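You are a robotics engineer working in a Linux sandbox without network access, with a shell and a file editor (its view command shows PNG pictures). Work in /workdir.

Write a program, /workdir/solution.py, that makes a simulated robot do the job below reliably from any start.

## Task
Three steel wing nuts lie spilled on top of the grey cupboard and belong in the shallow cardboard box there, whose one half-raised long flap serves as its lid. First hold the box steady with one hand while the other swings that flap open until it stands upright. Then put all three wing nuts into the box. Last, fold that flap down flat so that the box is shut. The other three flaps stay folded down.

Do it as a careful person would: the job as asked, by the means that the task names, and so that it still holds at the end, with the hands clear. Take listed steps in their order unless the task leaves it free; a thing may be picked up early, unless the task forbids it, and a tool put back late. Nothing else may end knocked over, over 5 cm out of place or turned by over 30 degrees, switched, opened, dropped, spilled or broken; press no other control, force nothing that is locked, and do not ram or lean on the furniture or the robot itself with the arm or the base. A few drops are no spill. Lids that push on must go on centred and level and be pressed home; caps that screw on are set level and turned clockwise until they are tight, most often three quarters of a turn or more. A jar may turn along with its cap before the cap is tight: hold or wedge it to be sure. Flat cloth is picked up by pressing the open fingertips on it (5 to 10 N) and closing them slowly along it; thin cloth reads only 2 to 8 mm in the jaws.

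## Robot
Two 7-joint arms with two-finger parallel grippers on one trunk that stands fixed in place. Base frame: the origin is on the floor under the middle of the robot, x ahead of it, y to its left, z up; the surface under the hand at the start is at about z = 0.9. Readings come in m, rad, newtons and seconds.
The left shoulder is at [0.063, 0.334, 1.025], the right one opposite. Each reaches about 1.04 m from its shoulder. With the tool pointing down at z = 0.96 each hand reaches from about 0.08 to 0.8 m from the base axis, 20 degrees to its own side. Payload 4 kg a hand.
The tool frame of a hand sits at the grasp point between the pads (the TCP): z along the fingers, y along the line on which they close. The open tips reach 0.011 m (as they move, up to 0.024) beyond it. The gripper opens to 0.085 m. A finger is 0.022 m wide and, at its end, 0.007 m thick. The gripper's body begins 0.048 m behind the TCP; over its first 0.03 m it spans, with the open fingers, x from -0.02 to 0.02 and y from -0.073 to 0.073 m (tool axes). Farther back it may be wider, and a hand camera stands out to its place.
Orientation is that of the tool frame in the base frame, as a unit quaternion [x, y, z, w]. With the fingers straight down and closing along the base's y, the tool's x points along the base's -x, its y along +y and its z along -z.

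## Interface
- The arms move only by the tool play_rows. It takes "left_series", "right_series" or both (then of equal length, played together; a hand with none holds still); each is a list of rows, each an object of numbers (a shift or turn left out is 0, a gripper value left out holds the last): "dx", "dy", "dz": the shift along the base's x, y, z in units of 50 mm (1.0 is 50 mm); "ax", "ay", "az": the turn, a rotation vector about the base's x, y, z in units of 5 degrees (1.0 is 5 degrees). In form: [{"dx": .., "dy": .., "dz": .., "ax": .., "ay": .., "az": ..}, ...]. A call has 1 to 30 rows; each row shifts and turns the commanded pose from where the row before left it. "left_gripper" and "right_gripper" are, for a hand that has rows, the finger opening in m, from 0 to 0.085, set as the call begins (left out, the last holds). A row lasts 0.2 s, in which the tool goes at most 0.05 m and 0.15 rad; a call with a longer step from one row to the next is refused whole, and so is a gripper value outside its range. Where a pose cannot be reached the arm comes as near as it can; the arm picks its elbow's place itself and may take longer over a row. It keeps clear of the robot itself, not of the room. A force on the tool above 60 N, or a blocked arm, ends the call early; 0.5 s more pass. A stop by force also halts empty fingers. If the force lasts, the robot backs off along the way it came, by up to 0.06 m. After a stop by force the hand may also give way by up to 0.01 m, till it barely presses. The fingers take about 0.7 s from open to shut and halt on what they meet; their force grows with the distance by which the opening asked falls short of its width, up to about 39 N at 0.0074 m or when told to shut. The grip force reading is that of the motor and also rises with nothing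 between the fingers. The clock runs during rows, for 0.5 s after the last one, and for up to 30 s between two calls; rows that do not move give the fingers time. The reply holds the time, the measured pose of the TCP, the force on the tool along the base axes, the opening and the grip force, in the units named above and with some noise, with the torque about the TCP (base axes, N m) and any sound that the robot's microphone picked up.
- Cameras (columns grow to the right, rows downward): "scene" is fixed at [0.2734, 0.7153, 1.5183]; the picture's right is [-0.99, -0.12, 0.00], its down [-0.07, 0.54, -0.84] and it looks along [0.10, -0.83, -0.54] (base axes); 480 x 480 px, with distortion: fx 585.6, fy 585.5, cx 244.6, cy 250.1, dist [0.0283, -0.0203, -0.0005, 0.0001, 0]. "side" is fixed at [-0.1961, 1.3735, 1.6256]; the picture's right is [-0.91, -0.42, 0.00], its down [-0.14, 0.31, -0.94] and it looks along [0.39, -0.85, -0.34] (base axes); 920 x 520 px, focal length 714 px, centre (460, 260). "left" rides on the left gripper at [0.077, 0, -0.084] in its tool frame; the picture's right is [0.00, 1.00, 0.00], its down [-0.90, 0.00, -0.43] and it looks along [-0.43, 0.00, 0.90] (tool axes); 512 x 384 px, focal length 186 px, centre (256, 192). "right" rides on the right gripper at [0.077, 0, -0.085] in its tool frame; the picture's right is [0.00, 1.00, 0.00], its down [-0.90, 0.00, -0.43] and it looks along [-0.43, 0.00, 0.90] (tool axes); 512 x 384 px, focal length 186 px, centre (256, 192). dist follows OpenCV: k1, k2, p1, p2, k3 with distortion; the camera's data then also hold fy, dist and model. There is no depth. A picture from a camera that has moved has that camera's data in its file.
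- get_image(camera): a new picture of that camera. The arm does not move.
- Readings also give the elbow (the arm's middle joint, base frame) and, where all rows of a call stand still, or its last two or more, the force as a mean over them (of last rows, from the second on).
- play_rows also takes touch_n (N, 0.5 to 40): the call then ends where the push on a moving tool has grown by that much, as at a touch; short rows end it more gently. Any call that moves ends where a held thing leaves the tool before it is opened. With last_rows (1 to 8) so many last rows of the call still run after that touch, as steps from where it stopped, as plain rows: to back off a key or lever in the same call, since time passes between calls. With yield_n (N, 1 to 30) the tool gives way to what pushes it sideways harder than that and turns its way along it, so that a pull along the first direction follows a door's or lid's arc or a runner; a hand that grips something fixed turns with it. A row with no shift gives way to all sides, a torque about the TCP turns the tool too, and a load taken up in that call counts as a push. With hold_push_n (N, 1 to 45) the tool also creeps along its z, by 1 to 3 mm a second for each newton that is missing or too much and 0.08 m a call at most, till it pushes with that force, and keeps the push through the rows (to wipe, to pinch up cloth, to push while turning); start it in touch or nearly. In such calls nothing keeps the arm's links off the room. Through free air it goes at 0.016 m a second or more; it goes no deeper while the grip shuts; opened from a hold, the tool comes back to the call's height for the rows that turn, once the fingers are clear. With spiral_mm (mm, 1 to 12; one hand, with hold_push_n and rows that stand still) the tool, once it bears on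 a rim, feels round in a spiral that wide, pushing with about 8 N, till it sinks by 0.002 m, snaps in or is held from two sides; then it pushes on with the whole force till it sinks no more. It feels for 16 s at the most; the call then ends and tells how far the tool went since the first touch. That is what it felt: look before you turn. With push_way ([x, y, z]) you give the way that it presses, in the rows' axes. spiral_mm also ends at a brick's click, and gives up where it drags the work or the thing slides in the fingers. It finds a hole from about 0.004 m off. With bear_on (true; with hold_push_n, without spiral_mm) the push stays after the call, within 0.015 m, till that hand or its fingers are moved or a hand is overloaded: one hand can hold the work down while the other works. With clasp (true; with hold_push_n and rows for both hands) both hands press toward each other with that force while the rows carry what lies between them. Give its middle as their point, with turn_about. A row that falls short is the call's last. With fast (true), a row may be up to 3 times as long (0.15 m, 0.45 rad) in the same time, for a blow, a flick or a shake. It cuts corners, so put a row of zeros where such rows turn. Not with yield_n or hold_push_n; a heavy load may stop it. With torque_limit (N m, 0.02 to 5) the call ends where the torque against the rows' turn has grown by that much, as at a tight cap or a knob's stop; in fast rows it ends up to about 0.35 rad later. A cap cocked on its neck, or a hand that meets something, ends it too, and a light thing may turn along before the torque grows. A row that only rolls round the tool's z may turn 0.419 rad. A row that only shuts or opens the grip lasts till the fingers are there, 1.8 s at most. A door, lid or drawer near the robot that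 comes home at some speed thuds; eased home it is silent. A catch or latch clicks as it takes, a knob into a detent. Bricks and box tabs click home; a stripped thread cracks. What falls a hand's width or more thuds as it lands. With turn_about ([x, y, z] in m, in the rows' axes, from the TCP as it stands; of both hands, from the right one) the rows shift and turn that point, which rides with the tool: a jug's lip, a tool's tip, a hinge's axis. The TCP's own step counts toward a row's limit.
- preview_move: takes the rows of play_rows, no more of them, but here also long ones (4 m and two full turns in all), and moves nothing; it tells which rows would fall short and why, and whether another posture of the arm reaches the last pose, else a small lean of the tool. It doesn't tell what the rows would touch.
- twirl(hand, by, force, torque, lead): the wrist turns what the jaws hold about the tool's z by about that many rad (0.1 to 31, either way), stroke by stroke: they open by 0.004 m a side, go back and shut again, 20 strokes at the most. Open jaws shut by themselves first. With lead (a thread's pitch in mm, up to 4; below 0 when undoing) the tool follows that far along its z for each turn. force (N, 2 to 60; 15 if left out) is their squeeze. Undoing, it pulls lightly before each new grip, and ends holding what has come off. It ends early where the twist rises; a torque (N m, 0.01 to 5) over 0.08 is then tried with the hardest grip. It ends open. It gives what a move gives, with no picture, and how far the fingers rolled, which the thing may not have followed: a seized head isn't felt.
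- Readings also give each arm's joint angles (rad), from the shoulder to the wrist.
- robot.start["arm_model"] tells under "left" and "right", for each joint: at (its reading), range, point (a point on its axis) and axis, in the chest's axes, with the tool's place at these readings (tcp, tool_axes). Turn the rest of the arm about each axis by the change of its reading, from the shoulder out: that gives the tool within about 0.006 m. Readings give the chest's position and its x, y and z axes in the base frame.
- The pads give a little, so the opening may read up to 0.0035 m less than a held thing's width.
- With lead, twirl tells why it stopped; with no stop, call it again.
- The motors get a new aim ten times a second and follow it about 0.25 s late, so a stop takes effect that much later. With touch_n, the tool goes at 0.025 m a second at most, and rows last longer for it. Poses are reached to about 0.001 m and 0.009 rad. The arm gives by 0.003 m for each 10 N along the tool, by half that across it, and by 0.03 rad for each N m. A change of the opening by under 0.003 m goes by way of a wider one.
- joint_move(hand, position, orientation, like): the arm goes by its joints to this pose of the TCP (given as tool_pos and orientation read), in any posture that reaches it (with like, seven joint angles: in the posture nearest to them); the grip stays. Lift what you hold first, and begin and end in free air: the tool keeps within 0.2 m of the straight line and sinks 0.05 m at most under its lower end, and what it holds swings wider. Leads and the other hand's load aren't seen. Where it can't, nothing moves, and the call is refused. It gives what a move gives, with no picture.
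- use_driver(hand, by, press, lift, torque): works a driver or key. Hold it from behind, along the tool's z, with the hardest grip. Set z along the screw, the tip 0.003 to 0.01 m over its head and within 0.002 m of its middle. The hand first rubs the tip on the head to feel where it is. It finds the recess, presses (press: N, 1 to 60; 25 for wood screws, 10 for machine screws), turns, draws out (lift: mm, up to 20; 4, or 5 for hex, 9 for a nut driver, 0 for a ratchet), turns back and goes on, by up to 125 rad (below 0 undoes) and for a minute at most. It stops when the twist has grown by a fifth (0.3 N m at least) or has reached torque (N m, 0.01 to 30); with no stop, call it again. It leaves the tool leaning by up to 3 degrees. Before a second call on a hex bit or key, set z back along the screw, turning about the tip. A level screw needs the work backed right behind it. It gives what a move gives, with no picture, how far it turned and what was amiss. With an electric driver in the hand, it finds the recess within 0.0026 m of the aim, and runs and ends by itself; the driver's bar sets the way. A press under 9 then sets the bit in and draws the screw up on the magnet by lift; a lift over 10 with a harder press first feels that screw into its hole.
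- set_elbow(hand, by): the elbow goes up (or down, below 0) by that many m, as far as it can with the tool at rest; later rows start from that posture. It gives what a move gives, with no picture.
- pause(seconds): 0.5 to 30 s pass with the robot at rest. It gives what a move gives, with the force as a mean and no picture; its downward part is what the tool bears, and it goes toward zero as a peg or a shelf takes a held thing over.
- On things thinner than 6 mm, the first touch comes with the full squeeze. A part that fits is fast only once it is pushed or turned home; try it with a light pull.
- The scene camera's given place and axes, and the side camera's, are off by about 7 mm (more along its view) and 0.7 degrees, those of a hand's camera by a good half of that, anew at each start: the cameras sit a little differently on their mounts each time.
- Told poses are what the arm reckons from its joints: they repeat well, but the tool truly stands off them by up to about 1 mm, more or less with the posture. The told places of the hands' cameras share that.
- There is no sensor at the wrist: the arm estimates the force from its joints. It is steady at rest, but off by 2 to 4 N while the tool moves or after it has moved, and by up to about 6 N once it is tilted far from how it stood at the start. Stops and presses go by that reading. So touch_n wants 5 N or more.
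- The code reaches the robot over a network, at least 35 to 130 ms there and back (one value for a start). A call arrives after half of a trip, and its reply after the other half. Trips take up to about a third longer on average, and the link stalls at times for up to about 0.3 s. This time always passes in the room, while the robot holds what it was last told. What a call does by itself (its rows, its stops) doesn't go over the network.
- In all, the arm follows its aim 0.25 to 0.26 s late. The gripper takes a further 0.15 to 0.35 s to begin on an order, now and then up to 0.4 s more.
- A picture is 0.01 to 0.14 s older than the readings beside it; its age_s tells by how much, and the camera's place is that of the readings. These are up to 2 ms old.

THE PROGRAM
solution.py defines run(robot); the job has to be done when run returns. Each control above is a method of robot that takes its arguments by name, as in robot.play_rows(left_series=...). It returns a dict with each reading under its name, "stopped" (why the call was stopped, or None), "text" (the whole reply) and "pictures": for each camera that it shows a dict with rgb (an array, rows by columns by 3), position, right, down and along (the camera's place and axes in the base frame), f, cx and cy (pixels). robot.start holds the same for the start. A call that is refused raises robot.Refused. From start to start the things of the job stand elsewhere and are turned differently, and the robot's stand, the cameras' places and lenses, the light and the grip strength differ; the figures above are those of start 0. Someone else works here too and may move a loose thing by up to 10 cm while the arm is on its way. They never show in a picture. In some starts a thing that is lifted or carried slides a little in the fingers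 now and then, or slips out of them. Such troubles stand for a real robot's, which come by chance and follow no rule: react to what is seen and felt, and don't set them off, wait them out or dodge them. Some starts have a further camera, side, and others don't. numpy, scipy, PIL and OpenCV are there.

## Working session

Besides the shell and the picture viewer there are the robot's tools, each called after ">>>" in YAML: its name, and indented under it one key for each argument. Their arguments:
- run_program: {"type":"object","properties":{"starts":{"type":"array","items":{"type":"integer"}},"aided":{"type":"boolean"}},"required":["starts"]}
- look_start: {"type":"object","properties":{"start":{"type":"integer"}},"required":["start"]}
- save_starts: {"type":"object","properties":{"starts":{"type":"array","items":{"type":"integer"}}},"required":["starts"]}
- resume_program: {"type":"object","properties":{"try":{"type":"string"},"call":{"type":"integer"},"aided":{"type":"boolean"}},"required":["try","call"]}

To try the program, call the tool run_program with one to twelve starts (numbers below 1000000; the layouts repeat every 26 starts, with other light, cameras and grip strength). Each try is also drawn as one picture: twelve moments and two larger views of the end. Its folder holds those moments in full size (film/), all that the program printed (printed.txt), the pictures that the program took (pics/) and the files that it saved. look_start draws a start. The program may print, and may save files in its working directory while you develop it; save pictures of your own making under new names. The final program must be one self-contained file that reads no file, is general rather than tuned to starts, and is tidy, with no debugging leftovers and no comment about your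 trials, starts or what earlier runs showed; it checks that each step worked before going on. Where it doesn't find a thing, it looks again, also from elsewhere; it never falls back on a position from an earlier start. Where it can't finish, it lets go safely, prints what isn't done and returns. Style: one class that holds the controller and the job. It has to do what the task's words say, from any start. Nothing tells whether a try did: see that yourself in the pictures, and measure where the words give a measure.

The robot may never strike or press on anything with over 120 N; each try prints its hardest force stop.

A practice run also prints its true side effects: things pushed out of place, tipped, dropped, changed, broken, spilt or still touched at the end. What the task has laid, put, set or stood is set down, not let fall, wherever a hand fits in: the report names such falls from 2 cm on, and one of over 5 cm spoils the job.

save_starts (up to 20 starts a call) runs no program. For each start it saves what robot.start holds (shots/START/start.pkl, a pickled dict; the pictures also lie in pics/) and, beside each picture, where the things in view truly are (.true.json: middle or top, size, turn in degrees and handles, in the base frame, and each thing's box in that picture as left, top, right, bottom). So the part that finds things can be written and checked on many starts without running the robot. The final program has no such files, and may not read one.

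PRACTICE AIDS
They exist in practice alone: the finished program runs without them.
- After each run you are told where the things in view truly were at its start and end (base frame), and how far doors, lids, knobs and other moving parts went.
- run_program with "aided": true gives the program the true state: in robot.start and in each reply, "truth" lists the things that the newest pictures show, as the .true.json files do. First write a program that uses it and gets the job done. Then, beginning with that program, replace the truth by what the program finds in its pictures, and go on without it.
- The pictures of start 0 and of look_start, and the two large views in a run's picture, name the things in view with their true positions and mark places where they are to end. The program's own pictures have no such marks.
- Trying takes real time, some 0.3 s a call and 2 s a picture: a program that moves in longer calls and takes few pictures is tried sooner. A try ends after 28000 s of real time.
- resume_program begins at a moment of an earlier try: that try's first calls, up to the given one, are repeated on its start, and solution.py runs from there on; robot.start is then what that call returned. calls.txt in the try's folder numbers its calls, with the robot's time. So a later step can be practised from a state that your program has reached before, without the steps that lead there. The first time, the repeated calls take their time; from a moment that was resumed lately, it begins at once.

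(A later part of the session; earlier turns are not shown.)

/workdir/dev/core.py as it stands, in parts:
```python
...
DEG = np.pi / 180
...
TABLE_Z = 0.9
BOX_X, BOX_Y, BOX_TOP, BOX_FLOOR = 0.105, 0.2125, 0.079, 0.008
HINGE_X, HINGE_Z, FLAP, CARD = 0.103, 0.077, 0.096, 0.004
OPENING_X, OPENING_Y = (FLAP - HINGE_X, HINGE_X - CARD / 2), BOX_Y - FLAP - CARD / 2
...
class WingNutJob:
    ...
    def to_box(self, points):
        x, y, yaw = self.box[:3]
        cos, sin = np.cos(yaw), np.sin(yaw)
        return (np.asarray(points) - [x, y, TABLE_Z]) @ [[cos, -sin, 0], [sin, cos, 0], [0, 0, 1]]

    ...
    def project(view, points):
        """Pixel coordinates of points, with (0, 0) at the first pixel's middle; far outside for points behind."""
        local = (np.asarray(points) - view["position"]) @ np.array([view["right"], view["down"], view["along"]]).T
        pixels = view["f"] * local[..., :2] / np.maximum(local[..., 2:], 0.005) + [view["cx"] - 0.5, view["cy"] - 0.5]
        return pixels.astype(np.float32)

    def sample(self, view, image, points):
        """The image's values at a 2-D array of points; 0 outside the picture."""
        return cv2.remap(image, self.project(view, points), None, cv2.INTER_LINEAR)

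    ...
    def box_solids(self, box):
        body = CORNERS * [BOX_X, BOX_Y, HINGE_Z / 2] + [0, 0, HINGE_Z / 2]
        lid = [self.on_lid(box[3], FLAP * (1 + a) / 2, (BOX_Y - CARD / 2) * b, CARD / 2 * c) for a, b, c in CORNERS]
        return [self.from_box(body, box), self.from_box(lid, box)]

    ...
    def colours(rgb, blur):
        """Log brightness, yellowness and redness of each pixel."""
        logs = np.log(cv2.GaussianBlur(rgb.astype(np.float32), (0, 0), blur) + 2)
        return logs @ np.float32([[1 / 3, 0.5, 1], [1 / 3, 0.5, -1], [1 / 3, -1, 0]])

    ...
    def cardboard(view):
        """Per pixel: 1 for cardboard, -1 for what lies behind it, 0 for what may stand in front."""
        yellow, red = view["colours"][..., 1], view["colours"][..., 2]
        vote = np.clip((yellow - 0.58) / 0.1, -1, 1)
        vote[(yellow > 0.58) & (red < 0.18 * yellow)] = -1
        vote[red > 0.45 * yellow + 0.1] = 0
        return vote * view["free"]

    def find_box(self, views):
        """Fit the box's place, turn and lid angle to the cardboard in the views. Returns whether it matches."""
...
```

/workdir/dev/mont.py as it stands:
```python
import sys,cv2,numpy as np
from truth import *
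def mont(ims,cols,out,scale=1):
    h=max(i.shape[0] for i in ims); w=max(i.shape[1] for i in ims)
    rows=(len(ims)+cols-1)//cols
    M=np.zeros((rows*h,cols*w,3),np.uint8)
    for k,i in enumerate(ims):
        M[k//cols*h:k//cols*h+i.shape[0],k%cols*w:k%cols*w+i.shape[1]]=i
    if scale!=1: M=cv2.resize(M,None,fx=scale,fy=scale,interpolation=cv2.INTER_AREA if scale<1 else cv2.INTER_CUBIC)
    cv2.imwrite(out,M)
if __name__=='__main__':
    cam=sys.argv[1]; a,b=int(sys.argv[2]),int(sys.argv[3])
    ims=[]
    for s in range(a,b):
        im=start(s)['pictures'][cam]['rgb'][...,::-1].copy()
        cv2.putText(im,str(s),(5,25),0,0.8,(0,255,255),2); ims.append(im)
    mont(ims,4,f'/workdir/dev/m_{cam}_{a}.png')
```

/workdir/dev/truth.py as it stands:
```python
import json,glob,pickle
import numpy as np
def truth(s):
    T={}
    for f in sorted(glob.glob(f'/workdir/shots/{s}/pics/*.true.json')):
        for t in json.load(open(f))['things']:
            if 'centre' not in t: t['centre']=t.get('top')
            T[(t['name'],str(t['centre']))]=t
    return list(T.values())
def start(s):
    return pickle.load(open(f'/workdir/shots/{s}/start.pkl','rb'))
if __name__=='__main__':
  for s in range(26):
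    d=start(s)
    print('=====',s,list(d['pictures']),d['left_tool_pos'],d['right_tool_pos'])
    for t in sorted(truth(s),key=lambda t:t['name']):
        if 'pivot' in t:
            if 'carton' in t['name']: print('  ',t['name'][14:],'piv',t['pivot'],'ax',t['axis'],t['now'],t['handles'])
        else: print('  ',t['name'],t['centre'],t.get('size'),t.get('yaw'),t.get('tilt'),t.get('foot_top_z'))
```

```bash
cd /workdir; grep -v "^ *[0-9.]* look\|0.085 None\|parked" runs/007_start0/log.txt | sed -n 18,110p | cut -c1-150
```

```text
  42.5   play left 13 None None [ 0.281  0.33   1.2    0.144 -0.075 34.804] w 0.0451 F [1.0, 0.0, 2.1] J [ 0.6 -0.2  0.4  1.6  0.1  1.8  2.3] E1.43 
  42.5   play right 9 None None [  0.279  -0.33    1.2    -0.075   0.144 -35.166] w 0.0 F [-1.1, -0.3, 0.7] J [-0.1 -0.2 -0.1  1.5 -0.   1.8  2.6] E1.
  55.5 box True 7 [ 0.566 -0.088  0.318  4.09 ] match 0.98 true ([0.562, -0.087], 0.0, [-2.1]) 0.2s
  55.5 grasp left [ 0.405  0.057  0.9   81.   ] 11.7 [  0.402   0.058   0.926  11.203  -4.3   -21.   ] w0.061 room 0.022 0.0s
  55.5 drop left 0.012 -0.6 [0.039 0.036 0.034] [10.     0.056  0.318] room 0.011 0.1s
  55.5 grasp right [ 0.405  0.057  0.9   81.   ] 11.2 [  0.402   0.058   0.926  11.203  -4.3   -21.   ] w0.061 room 0.022 0.0s
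  55.5 drop right 0.012 -0.9 [0.039 0.036 0.034] [10.     0.056  0.318] room 0.011 0.1s
  59.1   play left 3 None None [ 0.28   0.331  1.201  0.069 -0.218 35.275] w 0.0851 F [-1.5, 1.3, 1.0] J [-0.3 -0.2 -0.2  1.5 -0.   1.8  2.6] E1.44 
  59.1   play right 7 None None [  0.28   -0.33    1.2     0.143   0.075 -34.551] w 0.0851 F [-0.5, 0.0, -0.8] J [ 0.  -0.2  0.   1.5  0.   1.8  2.5] 
  59.1 grasp right [ 0.405  0.057  0.9   81.   ] 11.2 [  0.405   0.057   0.924   0.      0.    -21.   ] w0.061 room 0.011 0.0s
  62.1   play right 12 0.06116960882788461 None [  0.405   0.057   0.985  -0.176  -0.317 -21.091] w 0.0611 F [-0.5, -0.9, 0.5] J [ 0.6  0.6 -0.4  1.3 
  62.1 grasp right [ 0.405  0.057  0.9   81.   ] 11.0 [  0.405   0.057   0.924   0.      0.    -21.   ] w0.061 room 0.011 0.0s
  63.6   play right 3 0.06116960882788461 None [  0.405   0.057   0.958  -0.296   0.288 -21.091] w 0.0611 F [-1.2, 1.5, 0.2] J [ 0.6  0.6 -0.4  1.4  0
  65.7   play right 7 None 8 [  0.405   0.057   0.924   0.063   0.338 -21.091] w 0.0611 F [-0.7, 0.8, 1.9] J [ 0.6  0.6 -0.4  1.4  0.3  1.1  1.7] E1.3
  68.1   play right 5 0 None [  0.405   0.057   0.924   0.225  -0.042 -21.091] w 0.0371 F [0.1, -1.0, -0.1] J [ 0.6  0.6 -0.4  1.4  0.3  1.1  1.7] E1.
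  69.3   play right 3 None None [  0.405   0.057   0.954   0.225  -0.042 -21.091] w 0.0371 F [0.4, 1.0, -0.3] J [ 0.6  0.6 -0.4  1.4  0.2  1.2  1.7] E
  69.3 PICKED True 0.0371
  69.3 drop right 0.0371 0.8 [0.039 0.036 0.033] [10.     0.056  0.318] room 0.009 0.4s
  71.9   play right 9 None None [ 0.538 -0.024  1.031  7.219 -0.247 -5.742] w 0.0 F [0.7, -1.4, 0.5] J [ 0.4  0.6 -0.4  1.1  0.3  1.4  2.2] E1.37 stop
  71.9 PLACED False
  73.9   play right 3 None None [  0.614  -0.093   1.052  11.571   0.366 -11.192] w 0.0 F [-0.1, -0.1, 0.1] J [ 0.2  0.6 -0.4  1.   0.4  1.4  2.3] E1.
  73.9 grasp left [  0.388   0.123   0.9   -59.   ] 3.4 [  0.388   0.123   0.926  -0.      0.    121.   ] w0.032 room 0.016 0.0s
  73.9 drop left 0.012 -0.3 [0.039 0.036 0.034] [10.     0.056  0.318] room 0.011 0.1s
  73.9 grasp right [  0.388   0.123   0.9   -59.   ] 2.4 [  0.388   0.123   0.926   0.      0.    -44.   ] w0.034 room 0.023 0.0s
  73.9 drop right 0.012 -0.7 [0.039 0.036 0.034] [10.     0.056  0.318] room 0.011 0.1s
  77.9   play right 11 None None [  0.28   -0.331   1.2     0.219  -0.069 -35.166] w 0.0 F [-0.7, -0.8, -0.1] J [-0.3 -0.2 -0.2  1.5 -0.   1.8  2.6] E
  77.9 grasp right [  0.388   0.123   0.9   -59.   ] 1.8 [  0.388   0.123   0.926   0.      0.    -44.   ] w0.034 room 0.023 0.0s
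  81.3   play right 13 0.033835123713895784 None [  0.388   0.123   0.984  -0.043  -0.106 -44.05 ] w 0.0339 F [0.3, -0.5, 1.2] J [ 0.7  0.7 -0.6  1.1 
  81.3 grasp right [  0.388   0.123   0.9   -59.   ] 1.6 [  0.388   0.123   0.926   0.      0.    -44.   ] w0.034 room 0.023 0.0s
  83.3   play right 2 0.033835123713895784 None [  0.388   0.122   0.962  -0.192  -0.169 -44.05 ] w 0.0339 F [0.7, 0.2, -0.9] J [ 0.7  0.7 -0.6  1.2  
  85.5   play right 8 None 8 [  0.388   0.123   0.925   0.235   0.276 -44.05 ] w 0.0339 F [0.5, 0.2, 0.8] J [ 0.6  0.8 -0.6  1.3  0.4  1.2  1.1] E1.33
  87.6   play right 5 0 None [  0.388   0.123   0.925   0.17    0.426 -43.539] w 0.0141 F [0.1, -0.5, 0.8] J [ 0.6  0.8 -0.6  1.3  0.4  1.2  1.2] E1.3
  89.2   play right 4 None None [  0.388   0.124   0.956  -0.192  -0.169 -44.05 ] w 0.0141 F [-0.4, 0.1, 0.8] J [ 0.7  0.7 -0.6  1.2  0.4  1.3  1.2] E
  89.2 PICKED True 0.0141
  89.2 drop right 0.0141 -0.1 [0.039 0.036 0.034] [10.     0.056  0.318] room 0.011 0.1s
  92.2   play right 11 None None [ 0.587 -0.053  1.032 10.326  0.469  0.115] w 0.0141 F [0.3, -0.2, 0.7] J [ 0.2  0.7 -0.7  1.1  0.6  1.4  2.3] E1.35 
  93.6   play right 4 None None [ 0.599 -0.051  0.964  9.87  -0.095  0.23 ] w 0.0141 F [-0.3, 0.1, 1.1] J [ 0.2  0.8 -0.7  1.2  0.6  1.3  2.3] E1.33 
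  96.5   play right 11 None 6 [ 0.604 -0.052  0.934  9.87  -0.095  0.23 ] w 0.0141 F [0.5, 0.1, 0.8] J [ 0.2  0.8 -0.7  1.2  0.6  1.2  2.2] E1.32 
  98.5   play right 5 0.0281 None [ 0.604 -0.052  0.934  9.87  -0.095  0.23 ] w 0.0275 F [-0.9, 0.0, 0.1] J [ 0.2  0.8 -0.7  1.2  0.6  1.2  2.2] E1.32
 100.9   play right 5 None None [ 0.589 -0.052  1.032  9.984  0.06   0.69 ] w 0.0275 F [0.0, -0.6, 0.4] J [ 0.2  0.7 -0.7  1.1  0.6  1.4  2.3] E1.35 
 100.9 PLACED True
 102.0   play right 2 None None [  0.616  -0.097   1.05   12.134   0.134 -11.777] w 0.0275 F [-1.0, 0.7, 0.8] J [ 0.1  0.7 -0.7  1.1  0.6  1.4  2.2] E
 102.0 grasp left [ 0.421  0.226  0.9   63.   ] 5.3 [ 0.42   0.222  0.927  2.495 11.738 78.   ] w0.034 room 0.013 0.0s
 102.0 drop left 0.012 4.0 [ 0.039 -0.     0.034] [10.     0.056  0.318] room 0.011 0.3s
 102.0 grasp right [ 0.421  0.226  0.9   63.   ] 8.6 [ 0.416  0.22   0.928 16.059 17.835 48.   ] w0.034 room 0.027 0.0s
 102.0 drop right 0.012 -0.7 [ 0.039 -0.036  0.034] [10.     0.056  0.318] room 0.011 0.1s
 105.5   play right 11 None None [  0.28   -0.33    1.2     0.219  -0.069 -35.166] w 0.0275 F [0.8, 1.2, -0.1] J [-0.7 -0.2 -0.4  1.5 -0.1  1.8  2.7] 
 107.9 grasp right [ 0.421  0.226  0.9   63.   ] 9.2 [ 0.416  0.22   0.928 16.059 17.835 48.   ] w0.034 room 0.027 0.0s
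 111.8   play right 15 0.033835123713895784 None [ 0.4    0.202  0.982 15.992 17.66  48.258] w 0.0336 F [-1.2, -0.1, 1.4] J [ 0.7  0.6 -0.5  1.4  0.6 
 111.8 grasp right [ 0.421  0.226  0.9   63.   ] 7.2 [ 0.416  0.22   0.928 16.059 17.835 48.   ] w0.034 room 0.027 0.0s
 113.9   play right 3 0.033835123713895784 None [ 0.406  0.21   0.96  15.894 17.958 48.044] w 0.0336 F [1.0, 0.9, 0.0] J [ 0.7  0.6 -0.5  1.4  0.6  0.
 116.0   play right 7 None 8 [ 0.416  0.22   0.928 15.894 17.958 48.044] w 0.0336 F [0.3, -0.2, -0.1] J [ 0.8  0.7 -0.5  1.4  0.6  0.7  2.5] E1.35 
 118.2   play right 5 0 None [ 0.416  0.22   0.928 16.291 18.168 48.199] w 0.0141 F [-0.7, -0.7, -1.0] J [ 0.8  0.7 -0.5  1.4  0.6  0.7  2.5] E1.35 
 119.7   play right 4 None None [ 0.408  0.211  0.956 16.22  17.523 47.735] w 0.0141 F [-0.7, 0.1, 0.1] J [ 0.8  0.7 -0.5  1.4  0.6  0.8  2.5] E1.36 
 119.7 PICKED True 0.0141
 119.7 drop right 0.0141 -0.1 [ 0.039 -0.036  0.034] [10.     0.056  0.318] room 0.011 0.1s
 123.0   play right 13 None None [ 0.588 -0.124  1.032  9.984 -0.095  0.23 ] w 0.0134 F [0.5, 0.3, 1.4] J [ 0.2  0.5 -0.4  1.2  0.3  1.3  2.6] E1.38 
 124.5   play right 4 None None [ 0.6   -0.123  0.964  9.984  0.03   0.345] w 0.0134 F [1.4, 0.6, 1.2] J [ 0.2  0.6 -0.3  1.3  0.3  1.1  2.6] E1.37 
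 127.3   play right 11 None 6 [ 0.604 -0.124  0.939  9.984  0.03   0.345] w 0.0128 F [-0.3, -0.8, 1.0] J [ 0.2  0.6 -0.3  1.4  0.3  1.   2.5] E1.36 st
 129.4   play right 5 0.0268 None [ 0.604 -0.124  0.939  9.984  0.03   0.345] w 0.0262 F [0.0, -0.7, 0.1] J [ 0.2  0.6 -0.3  1.4  0.3  1.   2.5] E1.36
 131.8   play right 5 None None [ 0.588 -0.123  1.032  9.755  0.134  0.23 ] w 0.0262 F [0.9, 0.8, -0.3] J [ 0.2  0.6 -0.4  1.2  0.3  1.3  2.6] E1.39 
 131.8 PLACED True
 132.8   play right 2 None None [  0.617  -0.098   1.049  11.999  -0.071 -11.662] w 0.0262 F [0.3, -0.9, -0.7] J [ 0.3  0.6 -0.3  1.1  0.3  1.3  2.4] 
 135.9   play right 11 None None [  0.279  -0.331   1.201   0.391   0.478 -35.057] w 0.0262 F [1.6, -1.9, 0.9] J [-0.2 -0.2 -0.1  1.5 -0.   1.8  2.6] 
 146.3 box True 7 [ 0.566 -0.088  0.288  4.026] match 0.97 true ([0.562, -0.087], 0.0, [-2.1]) 0.2s
 146.3 grasp left [ 0.526 -0.031  0.974 28.   ] none 0.1s
 146.3 drop left 0.012 5.9 [ 0.039 -0.     0.034] [10.     0.05   0.288] room 0.011 0.1s
 146.3 grasp right [ 0.526 -0.031  0.974 28.   ] none 0.1s
 146.3 drop right 0.012 5.5 [ 0.039 -0.     0.034] [10.     0.05   0.288] room 0.011 0.2s
 150.1   play left 3 None None [ 0.28   0.331  1.2   -0.068  0.219 34.66 ] w 0.0851 F [-0.1, 2.4, 2.8] J [-0.6 -0.2 -0.4  1.5 -0.1  1.8  2.7] E1.43 
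 150.1   play right 7 None None [  0.28   -0.329   1.2     0.109  -0.034 -34.66 ] w 0.0851 F [0.6, 0.9, 0.6] J [-0.  -0.2 -0.   1.5  0.   1.8  2.5] E1
 162.8 box True 7 [ 0.566 -0.088  0.355  4.081] match 0.97 true ([0.562, -0.087], 0.0, [-2.1]) 0.2s
 162.8 grasp left [ 0.526 -0.031  0.974 28.   ] none 0.1s
 162.8 drop left 0.012 5.9 [ 0.039 -0.     0.034] [10.     0.062  0.355] room 0.011 0.1s
 162.8 grasp right [ 0.526 -0.031  0.974 28.   ] none 0.1s
 162.8 drop right 0.012 5.5 [ 0.039 -0.     0.034] [10.     0.062  0.355] room 0.011 0.1s
 165.8   play left 3 None None [ 0.281  0.33   1.2    0.103 -0.328 34.804] w 0.0851 F [0.4, 0.9, -0.3] J [-0.3 -0.2 -0.2  1.5 -0.   1.8  2.6] E1.44 
 165.8   play right 7 None None [  0.279  -0.33    1.2     0.65    0.155 -35.166] w 0.0851 F [0.2, 1.7, 0.1] J [ 0.1 -0.2  0.1  1.6  0.   1.8  2.5] E1
 176.0 box True 7 [ 0.566 -0.088  0.263  4.159] match 0.97 true ([0.562, -0.087], 0.0, [-2.1]) 0.2s
 176.0 grasp left [ 0.526 -0.031  0.974 28.   ] none 0.1s
 176.0 drop left 0.012 5.9 [0.039 0.    0.034] [10.     0.046  0.263] room 0.011 0.1s
 176.0 grasp right [ 0.526 -0.031  0.974 28.   ] none 0.1s
 176.0 drop right 0.012 5.5 [0.039 0.    0.034] [10.     0.046  0.263] room 0.011 0.1s
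 179.6   play left 3 None None [ 0.28   0.331  1.201 -0.034  0.109 34.913] w 0.0851 F [0.3, 1.3, 1.6] J [-0.6 -0.2 -0.4  1.5 -0.1  1.8  2.7] E1.44 
 179.6   play right 7 None None [  0.281  -0.33    1.2    -0.15    0.287 -35.022] w 0.0851 F [1.4, 1.1, 0.4] J [ 0.2 -0.2  0.2  1.5  0.   1.8  2.5] E1
 191.2 box True 7 [ 0.566 -0.088  0.249  4.109] match 0.97 true ([0.562, -0.087], 0.0, [-2.1]) 0.2s
 191.2 grasp left [ 0.526 -0.031  0.974 28.   ] none 0.1s
 191.2 drop left 0.012 5.9 [ 0.039 -0.     0.034] [10.     0.044  0.249] room 0.011 0.1s
 191.2 grasp right [ 0.526 -0.031  0.974 28.   ] none 0.1s
 191.2 drop right 0.012 5.5 [ 0.039 -0.     0.034] [10.     0.044  0.249] room 0.011 0.1s
 194.9   play left 3 None None [ 0.28   0.331  1.2   -0.144  0.075 35.022] w 0.0851 F [-0.3, -0.3, 0.2] J [-0.3 -0.2 -0.2  1.5 -0.   1.8  2.6] E1.44 
 194.9   play right 7 None None [  0.281  -0.329   1.2    -0.328   0.103 -34.804] w 0.0851 F [-0.3, -1.0, 1.3] J [ 0.3 -0.2  0.2  1.5  0.1  1.8  2.4] 
 205.2 box True 7 [ 0.566 -0.088  0.344  3.985] match 0.97 true ([0.562, -0.087], 0.0, [-2.1]) 0.2s
```

```bash
cd /workdir/dev; cat > off.py <<'E'
import pickle,glob,sys,cv2,importlib,numpy as np,time
import core
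from core import *
from mont import mont
np.set_printoptions(precision=3,suppress=True,linewidth=200)
def job():
    j=object.__new__(core.WingNutJob); j.box=None; j.clutter=np.zeros((0,3)); j.obstacles=j.clutter; j.packed=[]; return j
def load(f):
    d=pickle.load(open(f,'rb')); v=d['view']; v['free']=v['free'].astype(np.float32)/255
    v['colours']=core.WingNutJob.colours(v['rgb'],0.8)-d['grey']; v['grey']=d['grey']; d['f']=f; return d
def tbox(d):
    T=d['truth'] or []
    b=[t for t in T if t['name']=='sample carton' and 'centre' in t]; l=[t['now'] for t in T if 'front flap' in t['name']]
    if not b or not l: return None
    return np.array([*b[0]['centre'][:2],(b[0]['yaw']-90)*DEG,l[0]*DEG])
def tnuts(ds):
    N={}
    for d in ds:
        for t in d['truth'] or []:
            if t['name']=='wing nut': N[tuple(t['centre'])]=t
    return list(N.values())
def groups(pat):
    """yield (by, [dicts]) groups of looks"""
    for run in sorted(glob.glob('/workdir/runs/'+pat)):
        g=[]
        for f in sorted(glob.glob(run+'/v*.pkl')):
            d=load(f)
            if d['by']=='survey':
                g.append(d)
                if len(g)==7: yield 'survey',g; g=[]
            else: yield d['by'],[d]
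def name(d): return d['f'].split('/')[-2]+'/'+d['f'][-7:-4]
E
cat > t2.py <<'E'
from off import *
import collections
E=collections.defaultdict(list)
for by,g in groups('00[67]_*'):
    if by not in('survey','look_at_box','hold_box'): continue
    t=tbox(g[-1]) 
    if t is None: continue
    j=job(); j.box=g[0]['box']
    if not j.find_box([d['view'] for d in g]): print('fail',name(g[0])); continue
    E[by,int(round(t[3]/DEG/45))].append((j.box-t)/[1e-3,1e-3,DEG,DEG])
for k,e in sorted(E.items()): print(k,len(e),'mean',np.mean(e,0),'sd',np.std(e,0),'max',np.abs(e).max(0))
E
time python3 t2.py
cat > t3.py <<'E'
from off import *
ims=[]
for f in ['007_start22/v008','007_start0/v010','007_start9/v003','007_start2/v012']:
    d=load('/workdir/runs/'+f+'.pkl'); j=job(); t=tbox(d); v=d['view']
    vote=j.cardboard(v); K=2
    for im in (np.clip(v['rgb'][...,::-1]*1.6,0,255).astype(np.uint8),cv2.cvtColor((vote*127+128).astype(np.uint8),cv2.COLOR_GRAY2BGR)):
        im=cv2.resize(im,None,fx=K,fy=K,interpolation=cv2.INTER_NEAREST)
        for c in j.box_solids(t):
            p=(j.project(v,c)+.5)*K-.5; cv2.polylines(im,[cv2.convexHull((p*16).astype(np.int32))],True,(255,0,255),1,cv2.LINE_AA,4)
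        ims.append(im[160:600,120:920])
mont(ims,2,'a.png')
E
python3 t3.py
```

```text
('hold_box', 1) 10 mean [ 3.67   0.303 -0.06   4.47 ] sd [0.755 1.667 0.291 0.319] max [4.663 4.192 0.672 5.239]
('look_at_box', 0) 27 mean [ 3.795  0.76  -0.199  2.299] sd [0.815 1.435 0.358 2.16 ] max [5.549 5.228 0.995 9.81 ]
('look_at_box', 1) 14 mean [ 3.875  0.723 -0.128 12.768] sd [ 0.747  1.44   0.24  16.12 ] max [ 4.74   3.32   0.668 45.665]
('look_at_box', 2) 6 mean [ 3.198  1.274 -0.15   2.498] sd [0.916 1.719 0.356 0.676] max [4.607 3.778 0.619 3.765]
('survey', 0) 31 mean [ 4.513 -1.972  0.276  5.642] sd [0.657 1.4   0.274 0.759] max [6.917 5.275 0.686 6.549]
('survey', 1) 10 mean [ 4.269 -2.383 -0.002  4.086] sd [1.103 1.674 0.271 0.626] max [6.424 5.042 0.486 4.622]
real	0m11.938s
user	0m11.455s
sys	0m0.452s
```

View /workdir/dev/a.png

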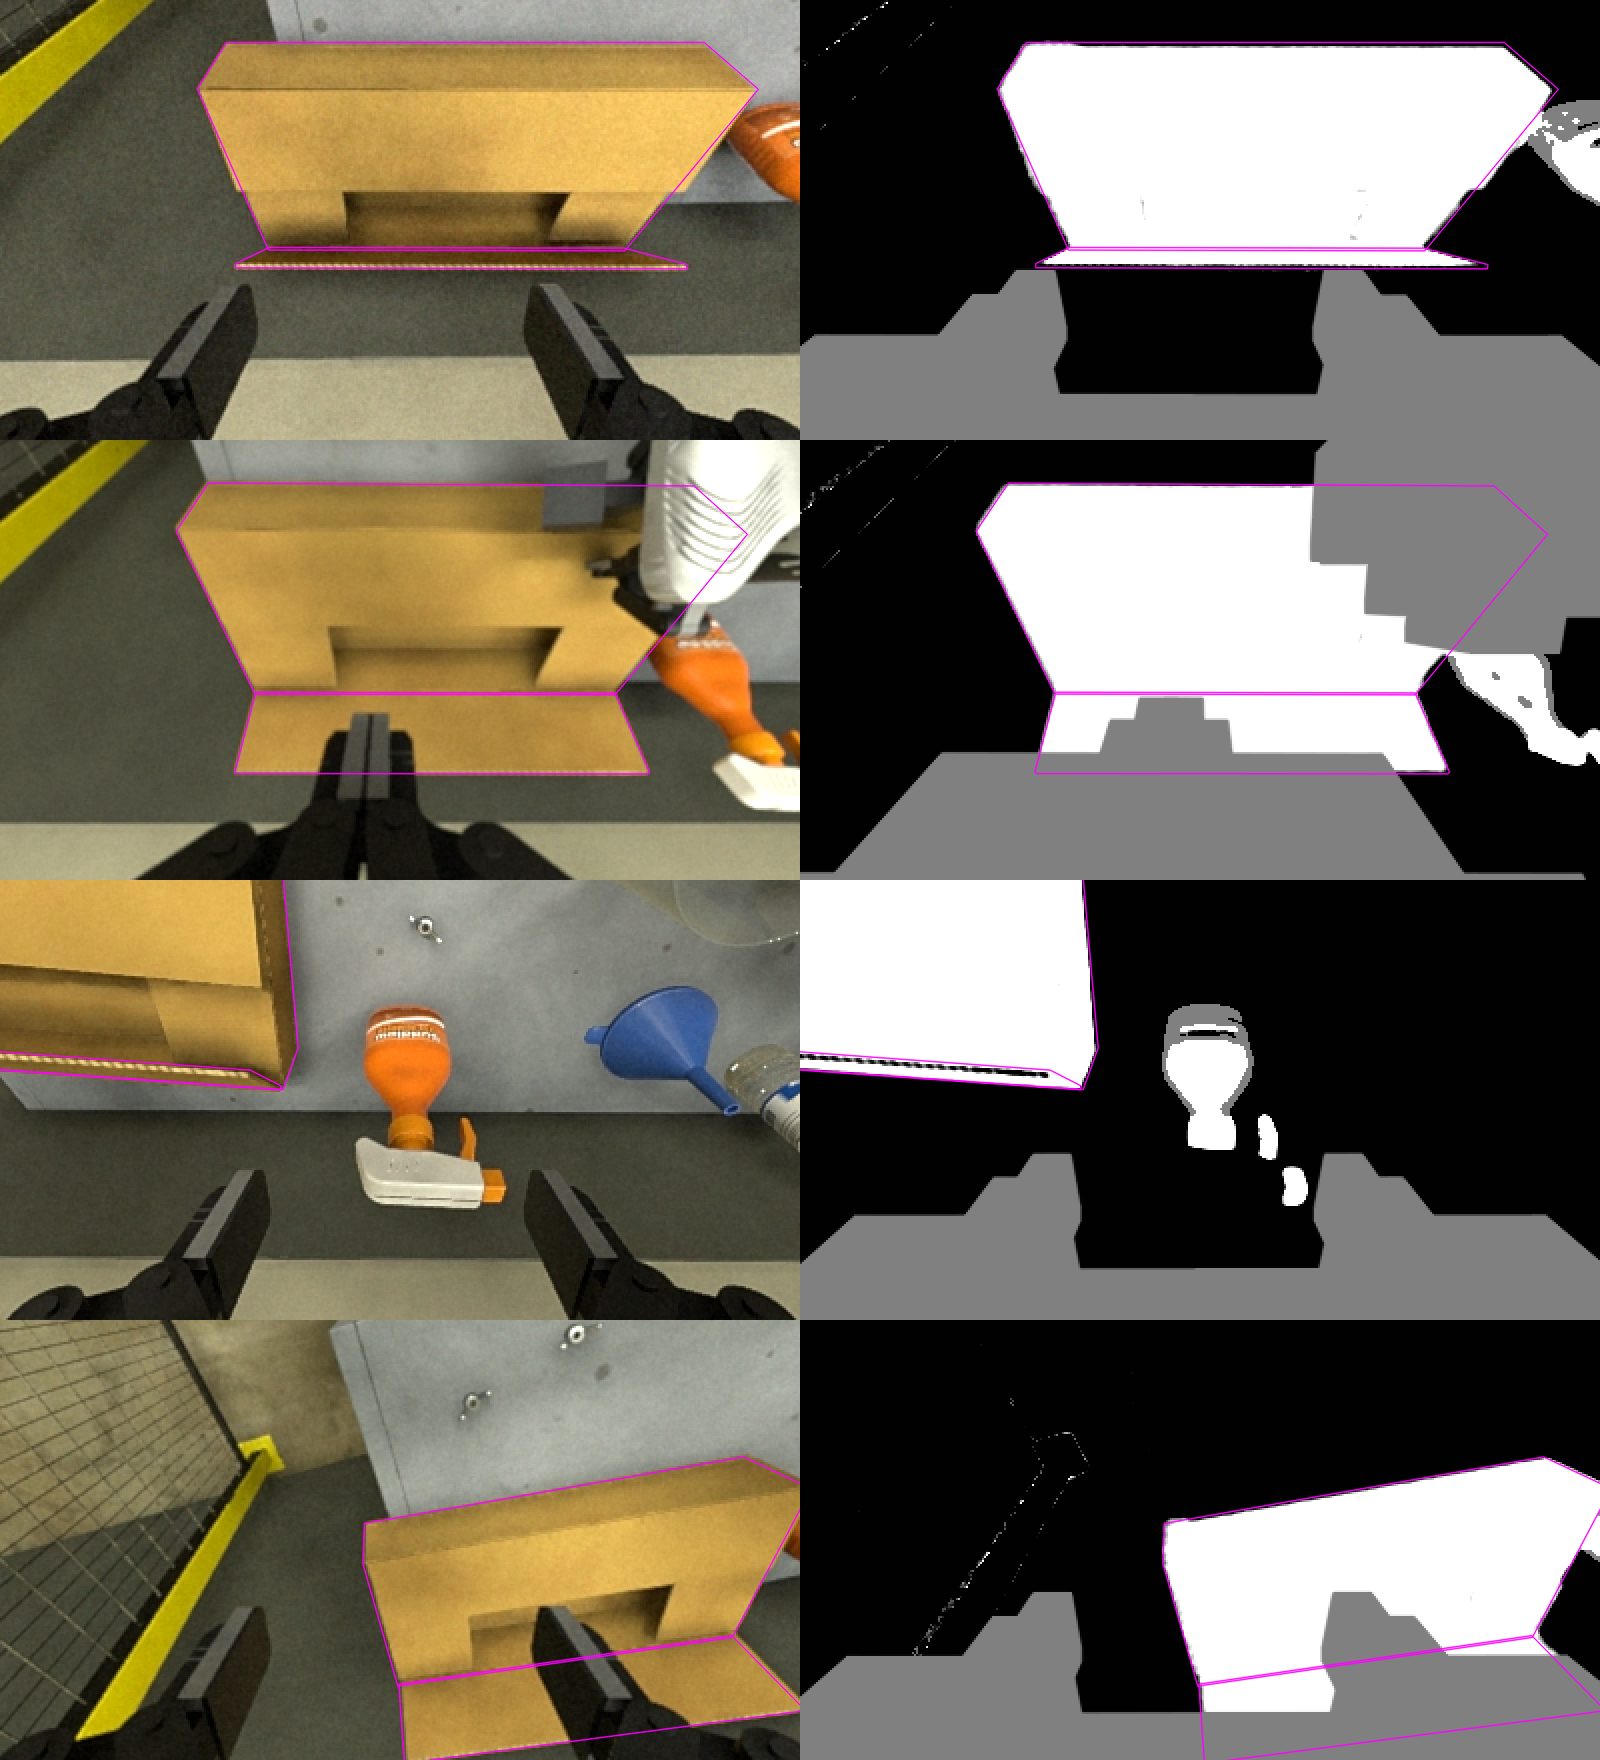

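```bash
cd /workdir/dev; cat > t2.py <<'E'
from off import *
import collections
G=[(by,g) for by,g in groups('00[67]_*') if by in('survey','look_at_box','hold_box') and tbox(g[-1]) is not None]
def mk(th,ker,hi):
    def cardboard(view):
        yellow, red = view["colours"][..., 1], view["colours"][..., 2]
        vote = np.clip((yellow - th) / 0.12, -1, 1)
        vote[(yellow > th) & (red < 0.15 * yellow)] = -1
        if ker is not None: vote=cv2.dilate(vote,ker)
        vote[(red > 0.45 * yellow + 0.1)|(yellow>hi)] = 0
        return vote * view["free"]
    return cardboard
cross=cv2.getStructuringElement(cv2.MORPH_CROSS,(3,3))
for th,ker,hi in [(0.58,cross,9),(0.5,cross,9),(0.5,cross,1.5),(0.42,cross,1.5),(0.42,None,1.5)]:
  E=collections.defaultdict(list); M=[]
  for by,g in G:
    t=tbox(g[-1])
    j=job(); j.box=g[0]['box']; j.cardboard=mk(th,ker,hi)
    if not j.find_box([d['view'] for d in g]): print('fail',name(g[0]),j.match); continue
    M.append(j.match)
    if by=='look_at_box' and 46*DEG<t[3]<60*DEG: continue
    E[by,int(round(t[3]/DEG/45))].append((j.box-t)/[1e-3,1e-3,DEG,DEG])
  print(th,ker is not None,hi,'match',min(M))
  for k,e in sorted(E.items()): print('  ',k,len(e),'mean',np.mean(e,0).round(1),'sd',np.std(e,0).round(1),'max',np.abs(e).max(0).round(1))
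E
time python3 t2.py
```

```text
0.58 True 9 match 0.9636471
   ('hold_box', 1) 10 mean [ 1.8 -0.3  0.   2.8] sd [0.7 1.9 0.3 0.4] max [2.9 4.7 0.7 3.6]
   ('look_at_box', 0) 27 mean [ 1.9 -0.2 -0.1  3. ] sd [0.8 1.4 0.3 1. ] max [3.4 4.2 0.9 5.9]
   ('look_at_box', 1) 10 mean [ 2.   0.2 -0.1  2.7] sd [0.7 1.4 0.3 0.2] max [2.9 2.4 0.7 3.1]
   ('look_at_box', 2) 6 mean [ 1.7  0.4 -0.1  1. ] sd [0.8 2.  0.4 2. ] max [2.9 3.5 0.7 3.4]
   ('survey', 0) 31 mean [ 2.7 -1.1  0.2  2.9] sd [0.6 1.2 0.3 0.7] max [4.6 3.9 0.6 3.7]
   ('survey', 1) 10 mean [ 2.5 -1.4 -0.   2.4] sd [0.7 1.5 0.3 0.5] max [3.7 4.1 0.5 3.1]
0.5 True 9 match 0.9745203
   ('hold_box', 1) 10 mean [ 1.  -2.1  0.2  1.9] sd [0.9 1.8 0.3 1. ] max [2.4 4.9 0.6 3.1]
   ('look_at_box', 0) 27 mean [ 1.1 -0.7 -0.1  3.4] sd [0.9 1.5 0.3 0.9] max [2.7 3.5 0.7 4.6]
   ('look_at_box', 1) 10 mean [ 1.1 -0.8 -0.   1.8] sd [0.8 1.4 0.2 0.9] max [2.1 3.2 0.6 2.5]
   ('look_at_box', 2) 6 mean [ 1.3  0.  -0.1 -1.5] sd [0.9 2.1 0.4 1.8] max [2.6 3.5 0.6 3.7]
   ('survey', 0) 31 mean [ 1.8 -1.   0.1  0.5] sd [0.6 1.2 0.3 0.7] max [3.6 3.8 0.6 2. ]
   ('survey', 1) 10 mean [ 1.6 -1.4 -0.1  0.1] sd [0.8 1.5 0.3 1.3] max [3.2 4.  0.6 1.9]
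0.5 True 1.5 match 0.97400904
   ('hold_box', 1) 10 mean [ 1.  -2.   0.1  1.9] sd [0.9 1.9 0.3 1. ] max [2.4 4.6 0.6 2.9]
   ('look_at_box', 0) 27 mean [ 1.1 -0.8 -0.1  3.4] sd [0.8 1.5 0.3 0.9] max [2.7 3.6 0.7 4.7]
   ('look_at_box', 1) 10 mean [ 1.2 -0.8  0.   1.8] sd [0.7 1.5 0.2 0.9] max [2.2 3.4 0.6 2.5]
   ('look_at_box', 2) 6 mean [ 1.4 -0.1 -0.1 -1. ] sd [0.9 2.1 0.4 1.3] max [2.6 3.  0.6 3.2]
   ('survey', 0) 31 mean [ 1.7 -1.   0.1  0.5] sd [0.6 1.2 0.3 0.8] max [3.5 3.8 0.6 2.7]
   ('survey', 1) 10 mean [ 1.6 -1.4 -0.1  0.2] sd [0.7 1.5 0.3 1.3] max [2.9 3.8 0.8 1.8]
0.42 True 1.5 match 0.9833136
   ('hold_box', 1) 10 mean [ 0.1 -2.6  0.1 -0.7] sd [0.9 2.  0.2 0.7] max [1.4 5.4 0.5 1.7]
   ('look_at_box', 0) 27 mean [ 0.2 -1.1 -0.1  3.7] sd [0.8 1.6 0.3 1.5] max [1.7 4.4 0.7 5.2]
   ('look_at_box', 1) 10 mean [ 0.3 -1.  -0.1 -0.9] sd [0.7 1.5 0.3 0.5] max [1.4 3.7 0.5 1.6]
   ('look_at_box', 2) 6 mean [ 0.8 -0.2  0.  -1.7] sd [0.7 1.9 0.4 1.9] max [1.8 2.6 0.6 4.4]
   ('survey', 0) 31 mean [ 0.9 -0.8  0.  -2.4] sd [0.6 1.2 0.3 1. ] max [2.8 3.7 0.8 6.9]
   ('survey', 1) 10 mean [ 0.9 -1.2 -0.1 -1.5] sd [0.8 1.5 0.3 0.8] max [2.3 3.8 0.7 2.5]
0.42 False 1.5 match 0.9634996
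   ('hold_box', 1) 10 mean [ 2.  -1.6  0.1  1.2] sd [0.8 1.9 0.3 1. ] max [3.1 4.3 0.5 3.3]
   ('look_at_box', 0) 27 mean [ 2.1 -0.3 -0.1  3. ] sd [0.9 1.5 0.3 0.9] max [3.6 4.1 0.9 4.7]
   ('look_at_box', 1) 10 mean [ 2.1 -0.5 -0.   0.9] sd [0.7 1.2 0.3 0.8] max [3.  2.7 0.6 2.7]
   ('look_at_box', 2) 6 mean [ 2.4  0.2 -0.1  0.5] sd [1.1 1.9 0.4 1.7] max [4.  2.7 0.8 3. ]
   ('survey', 0) 31 mean [ 2.7 -1.7  0.1  0.6] sd [0.6 1.2 0.3 0.7] max [5.1 4.5 0.6 2.2]
   ('survey', 1) 10 mean [ 2.5 -2.1 -0.1 -0. ] sd [1.  1.3 0.3 0.6] max [4.3 4.2 0.6 1.4]
real	0m57.831s
user	0m56.606s
sys	0m1.408s
```

```bash
cd /workdir/dev; python3 - <<'E'
s=open('core.py').read()
a=s.index("        vote = np.clip((yellow - 0.58)"); b=s.index('        return vote * view["free"]')
s=s[:a]+'''        vote = np.clip((yellow - 0.46) / 0.12, -1, 1)
        vote[(vote > 0) & (red < 0.15 * yellow)] = -1
        vote = cv2.dilate(vote, cv2.getStructuringElement(cv2.MORPH_CROSS, (3, 3)))
        vote[(red > 0.45 * yellow + 0.1) | (yellow > 1.5)] = 0
'''+s[b:]
open('core.py','w').write(s)
E
cat > nut1.py <<'E'
from off import *
def support(j,xy):
    x,y,_=np.moveaxis(j.to_box(np.concatenate([xy[...,:2],np.zeros_like(xy[...,:1])],-1)),-1,0)
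    top=np.where(x<OPENING_X[0],BOX_TOP,np.where((np.abs(y)<OPENING_Y)&(x<OPENING_X[1]),BOX_FLOOR,BOX_TOP-CARD))
    return TABLE_Z+np.where((np.abs(x)<BOX_X)&(np.abs(y)<BOX_Y),top,0)
def maps(j,views,x0,x1,y0,y1,res):
    xy=np.stack(np.meshgrid(np.arange(x0,x1,res),np.arange(y0,y1,res),indexing='ij'),-1)
    P=np.dstack([xy,support(j,xy)+0.007])
    out=[]
    for v in views:
        ok=j.sample(v,v['free'],P)>0.99
        ray=v['position']-P; ray/=ray[...,2:]
        for h in np.linspace(0.2,1,5):
            Q=P+ray*(np.maximum(TABLE_Z+BOX_TOP-0.005-P[...,2:],0)*h)
            ok&=Q[...,2]>support(j,Q)
        ok&=np.linalg.norm(ray[...,:2],axis=-1)<1.3
        c=j.sample(v,j.colours(v['rgb'],0.5)-v['grey'],P)
        q=np.clip(c*60+128,0,255).astype(np.uint8)
        bg=(cv2.medianBlur(q,int(0.028/res)|1).astype(np.float32)-127.5)/60
        out.append((c,bg,ok))
    return P,out
if __name__=='__main__':
  ims=[]
  S=[g for by,g in groups('00[67]_*') if by=='survey']
  for k in map(int,sys.argv[1:]):
    g=S[k]; j=job(); j.box=tbox(g[-1]); print(name(g[0]))
    t=time.time();P,out=maps(j,[d['view'] for d in g],0.24,0.80,-0.45,0.55,0.0015); print(time.time()-t)
    C=np.array([np.where(ok,cv2.GaussianBlur(np.abs(c-bg)[...,0],(0,0),2.5),np.nan) for c,bg,ok in out])
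    m=np.nan_to_num(np.nanmedian(C,0))
    rgb=np.nan_to_num(np.nanmedian([np.where(ok[...,None],j.sample(d['view'],d['view']['rgb'],P),np.nan) for d,(c,bg,ok) in zip(g,out)],0))
    ims+=[np.clip(rgb[...,::-1]*1.6,0,255).astype(np.uint8),cv2.cvtColor(np.clip(m*1000,0,255).astype(np.uint8),cv2.COLOR_GRAY2BGR)]
  mont(ims,2,'a.png')
E
python3 nut1.py 4 8 12 31 2>/dev/null
```

```text
006_start0/038
0.6005711555480957
006_start11/011
0.47774481773376465
006_start15/001
0.47518396377563477
007_start0/052
0.4876275062561035
```

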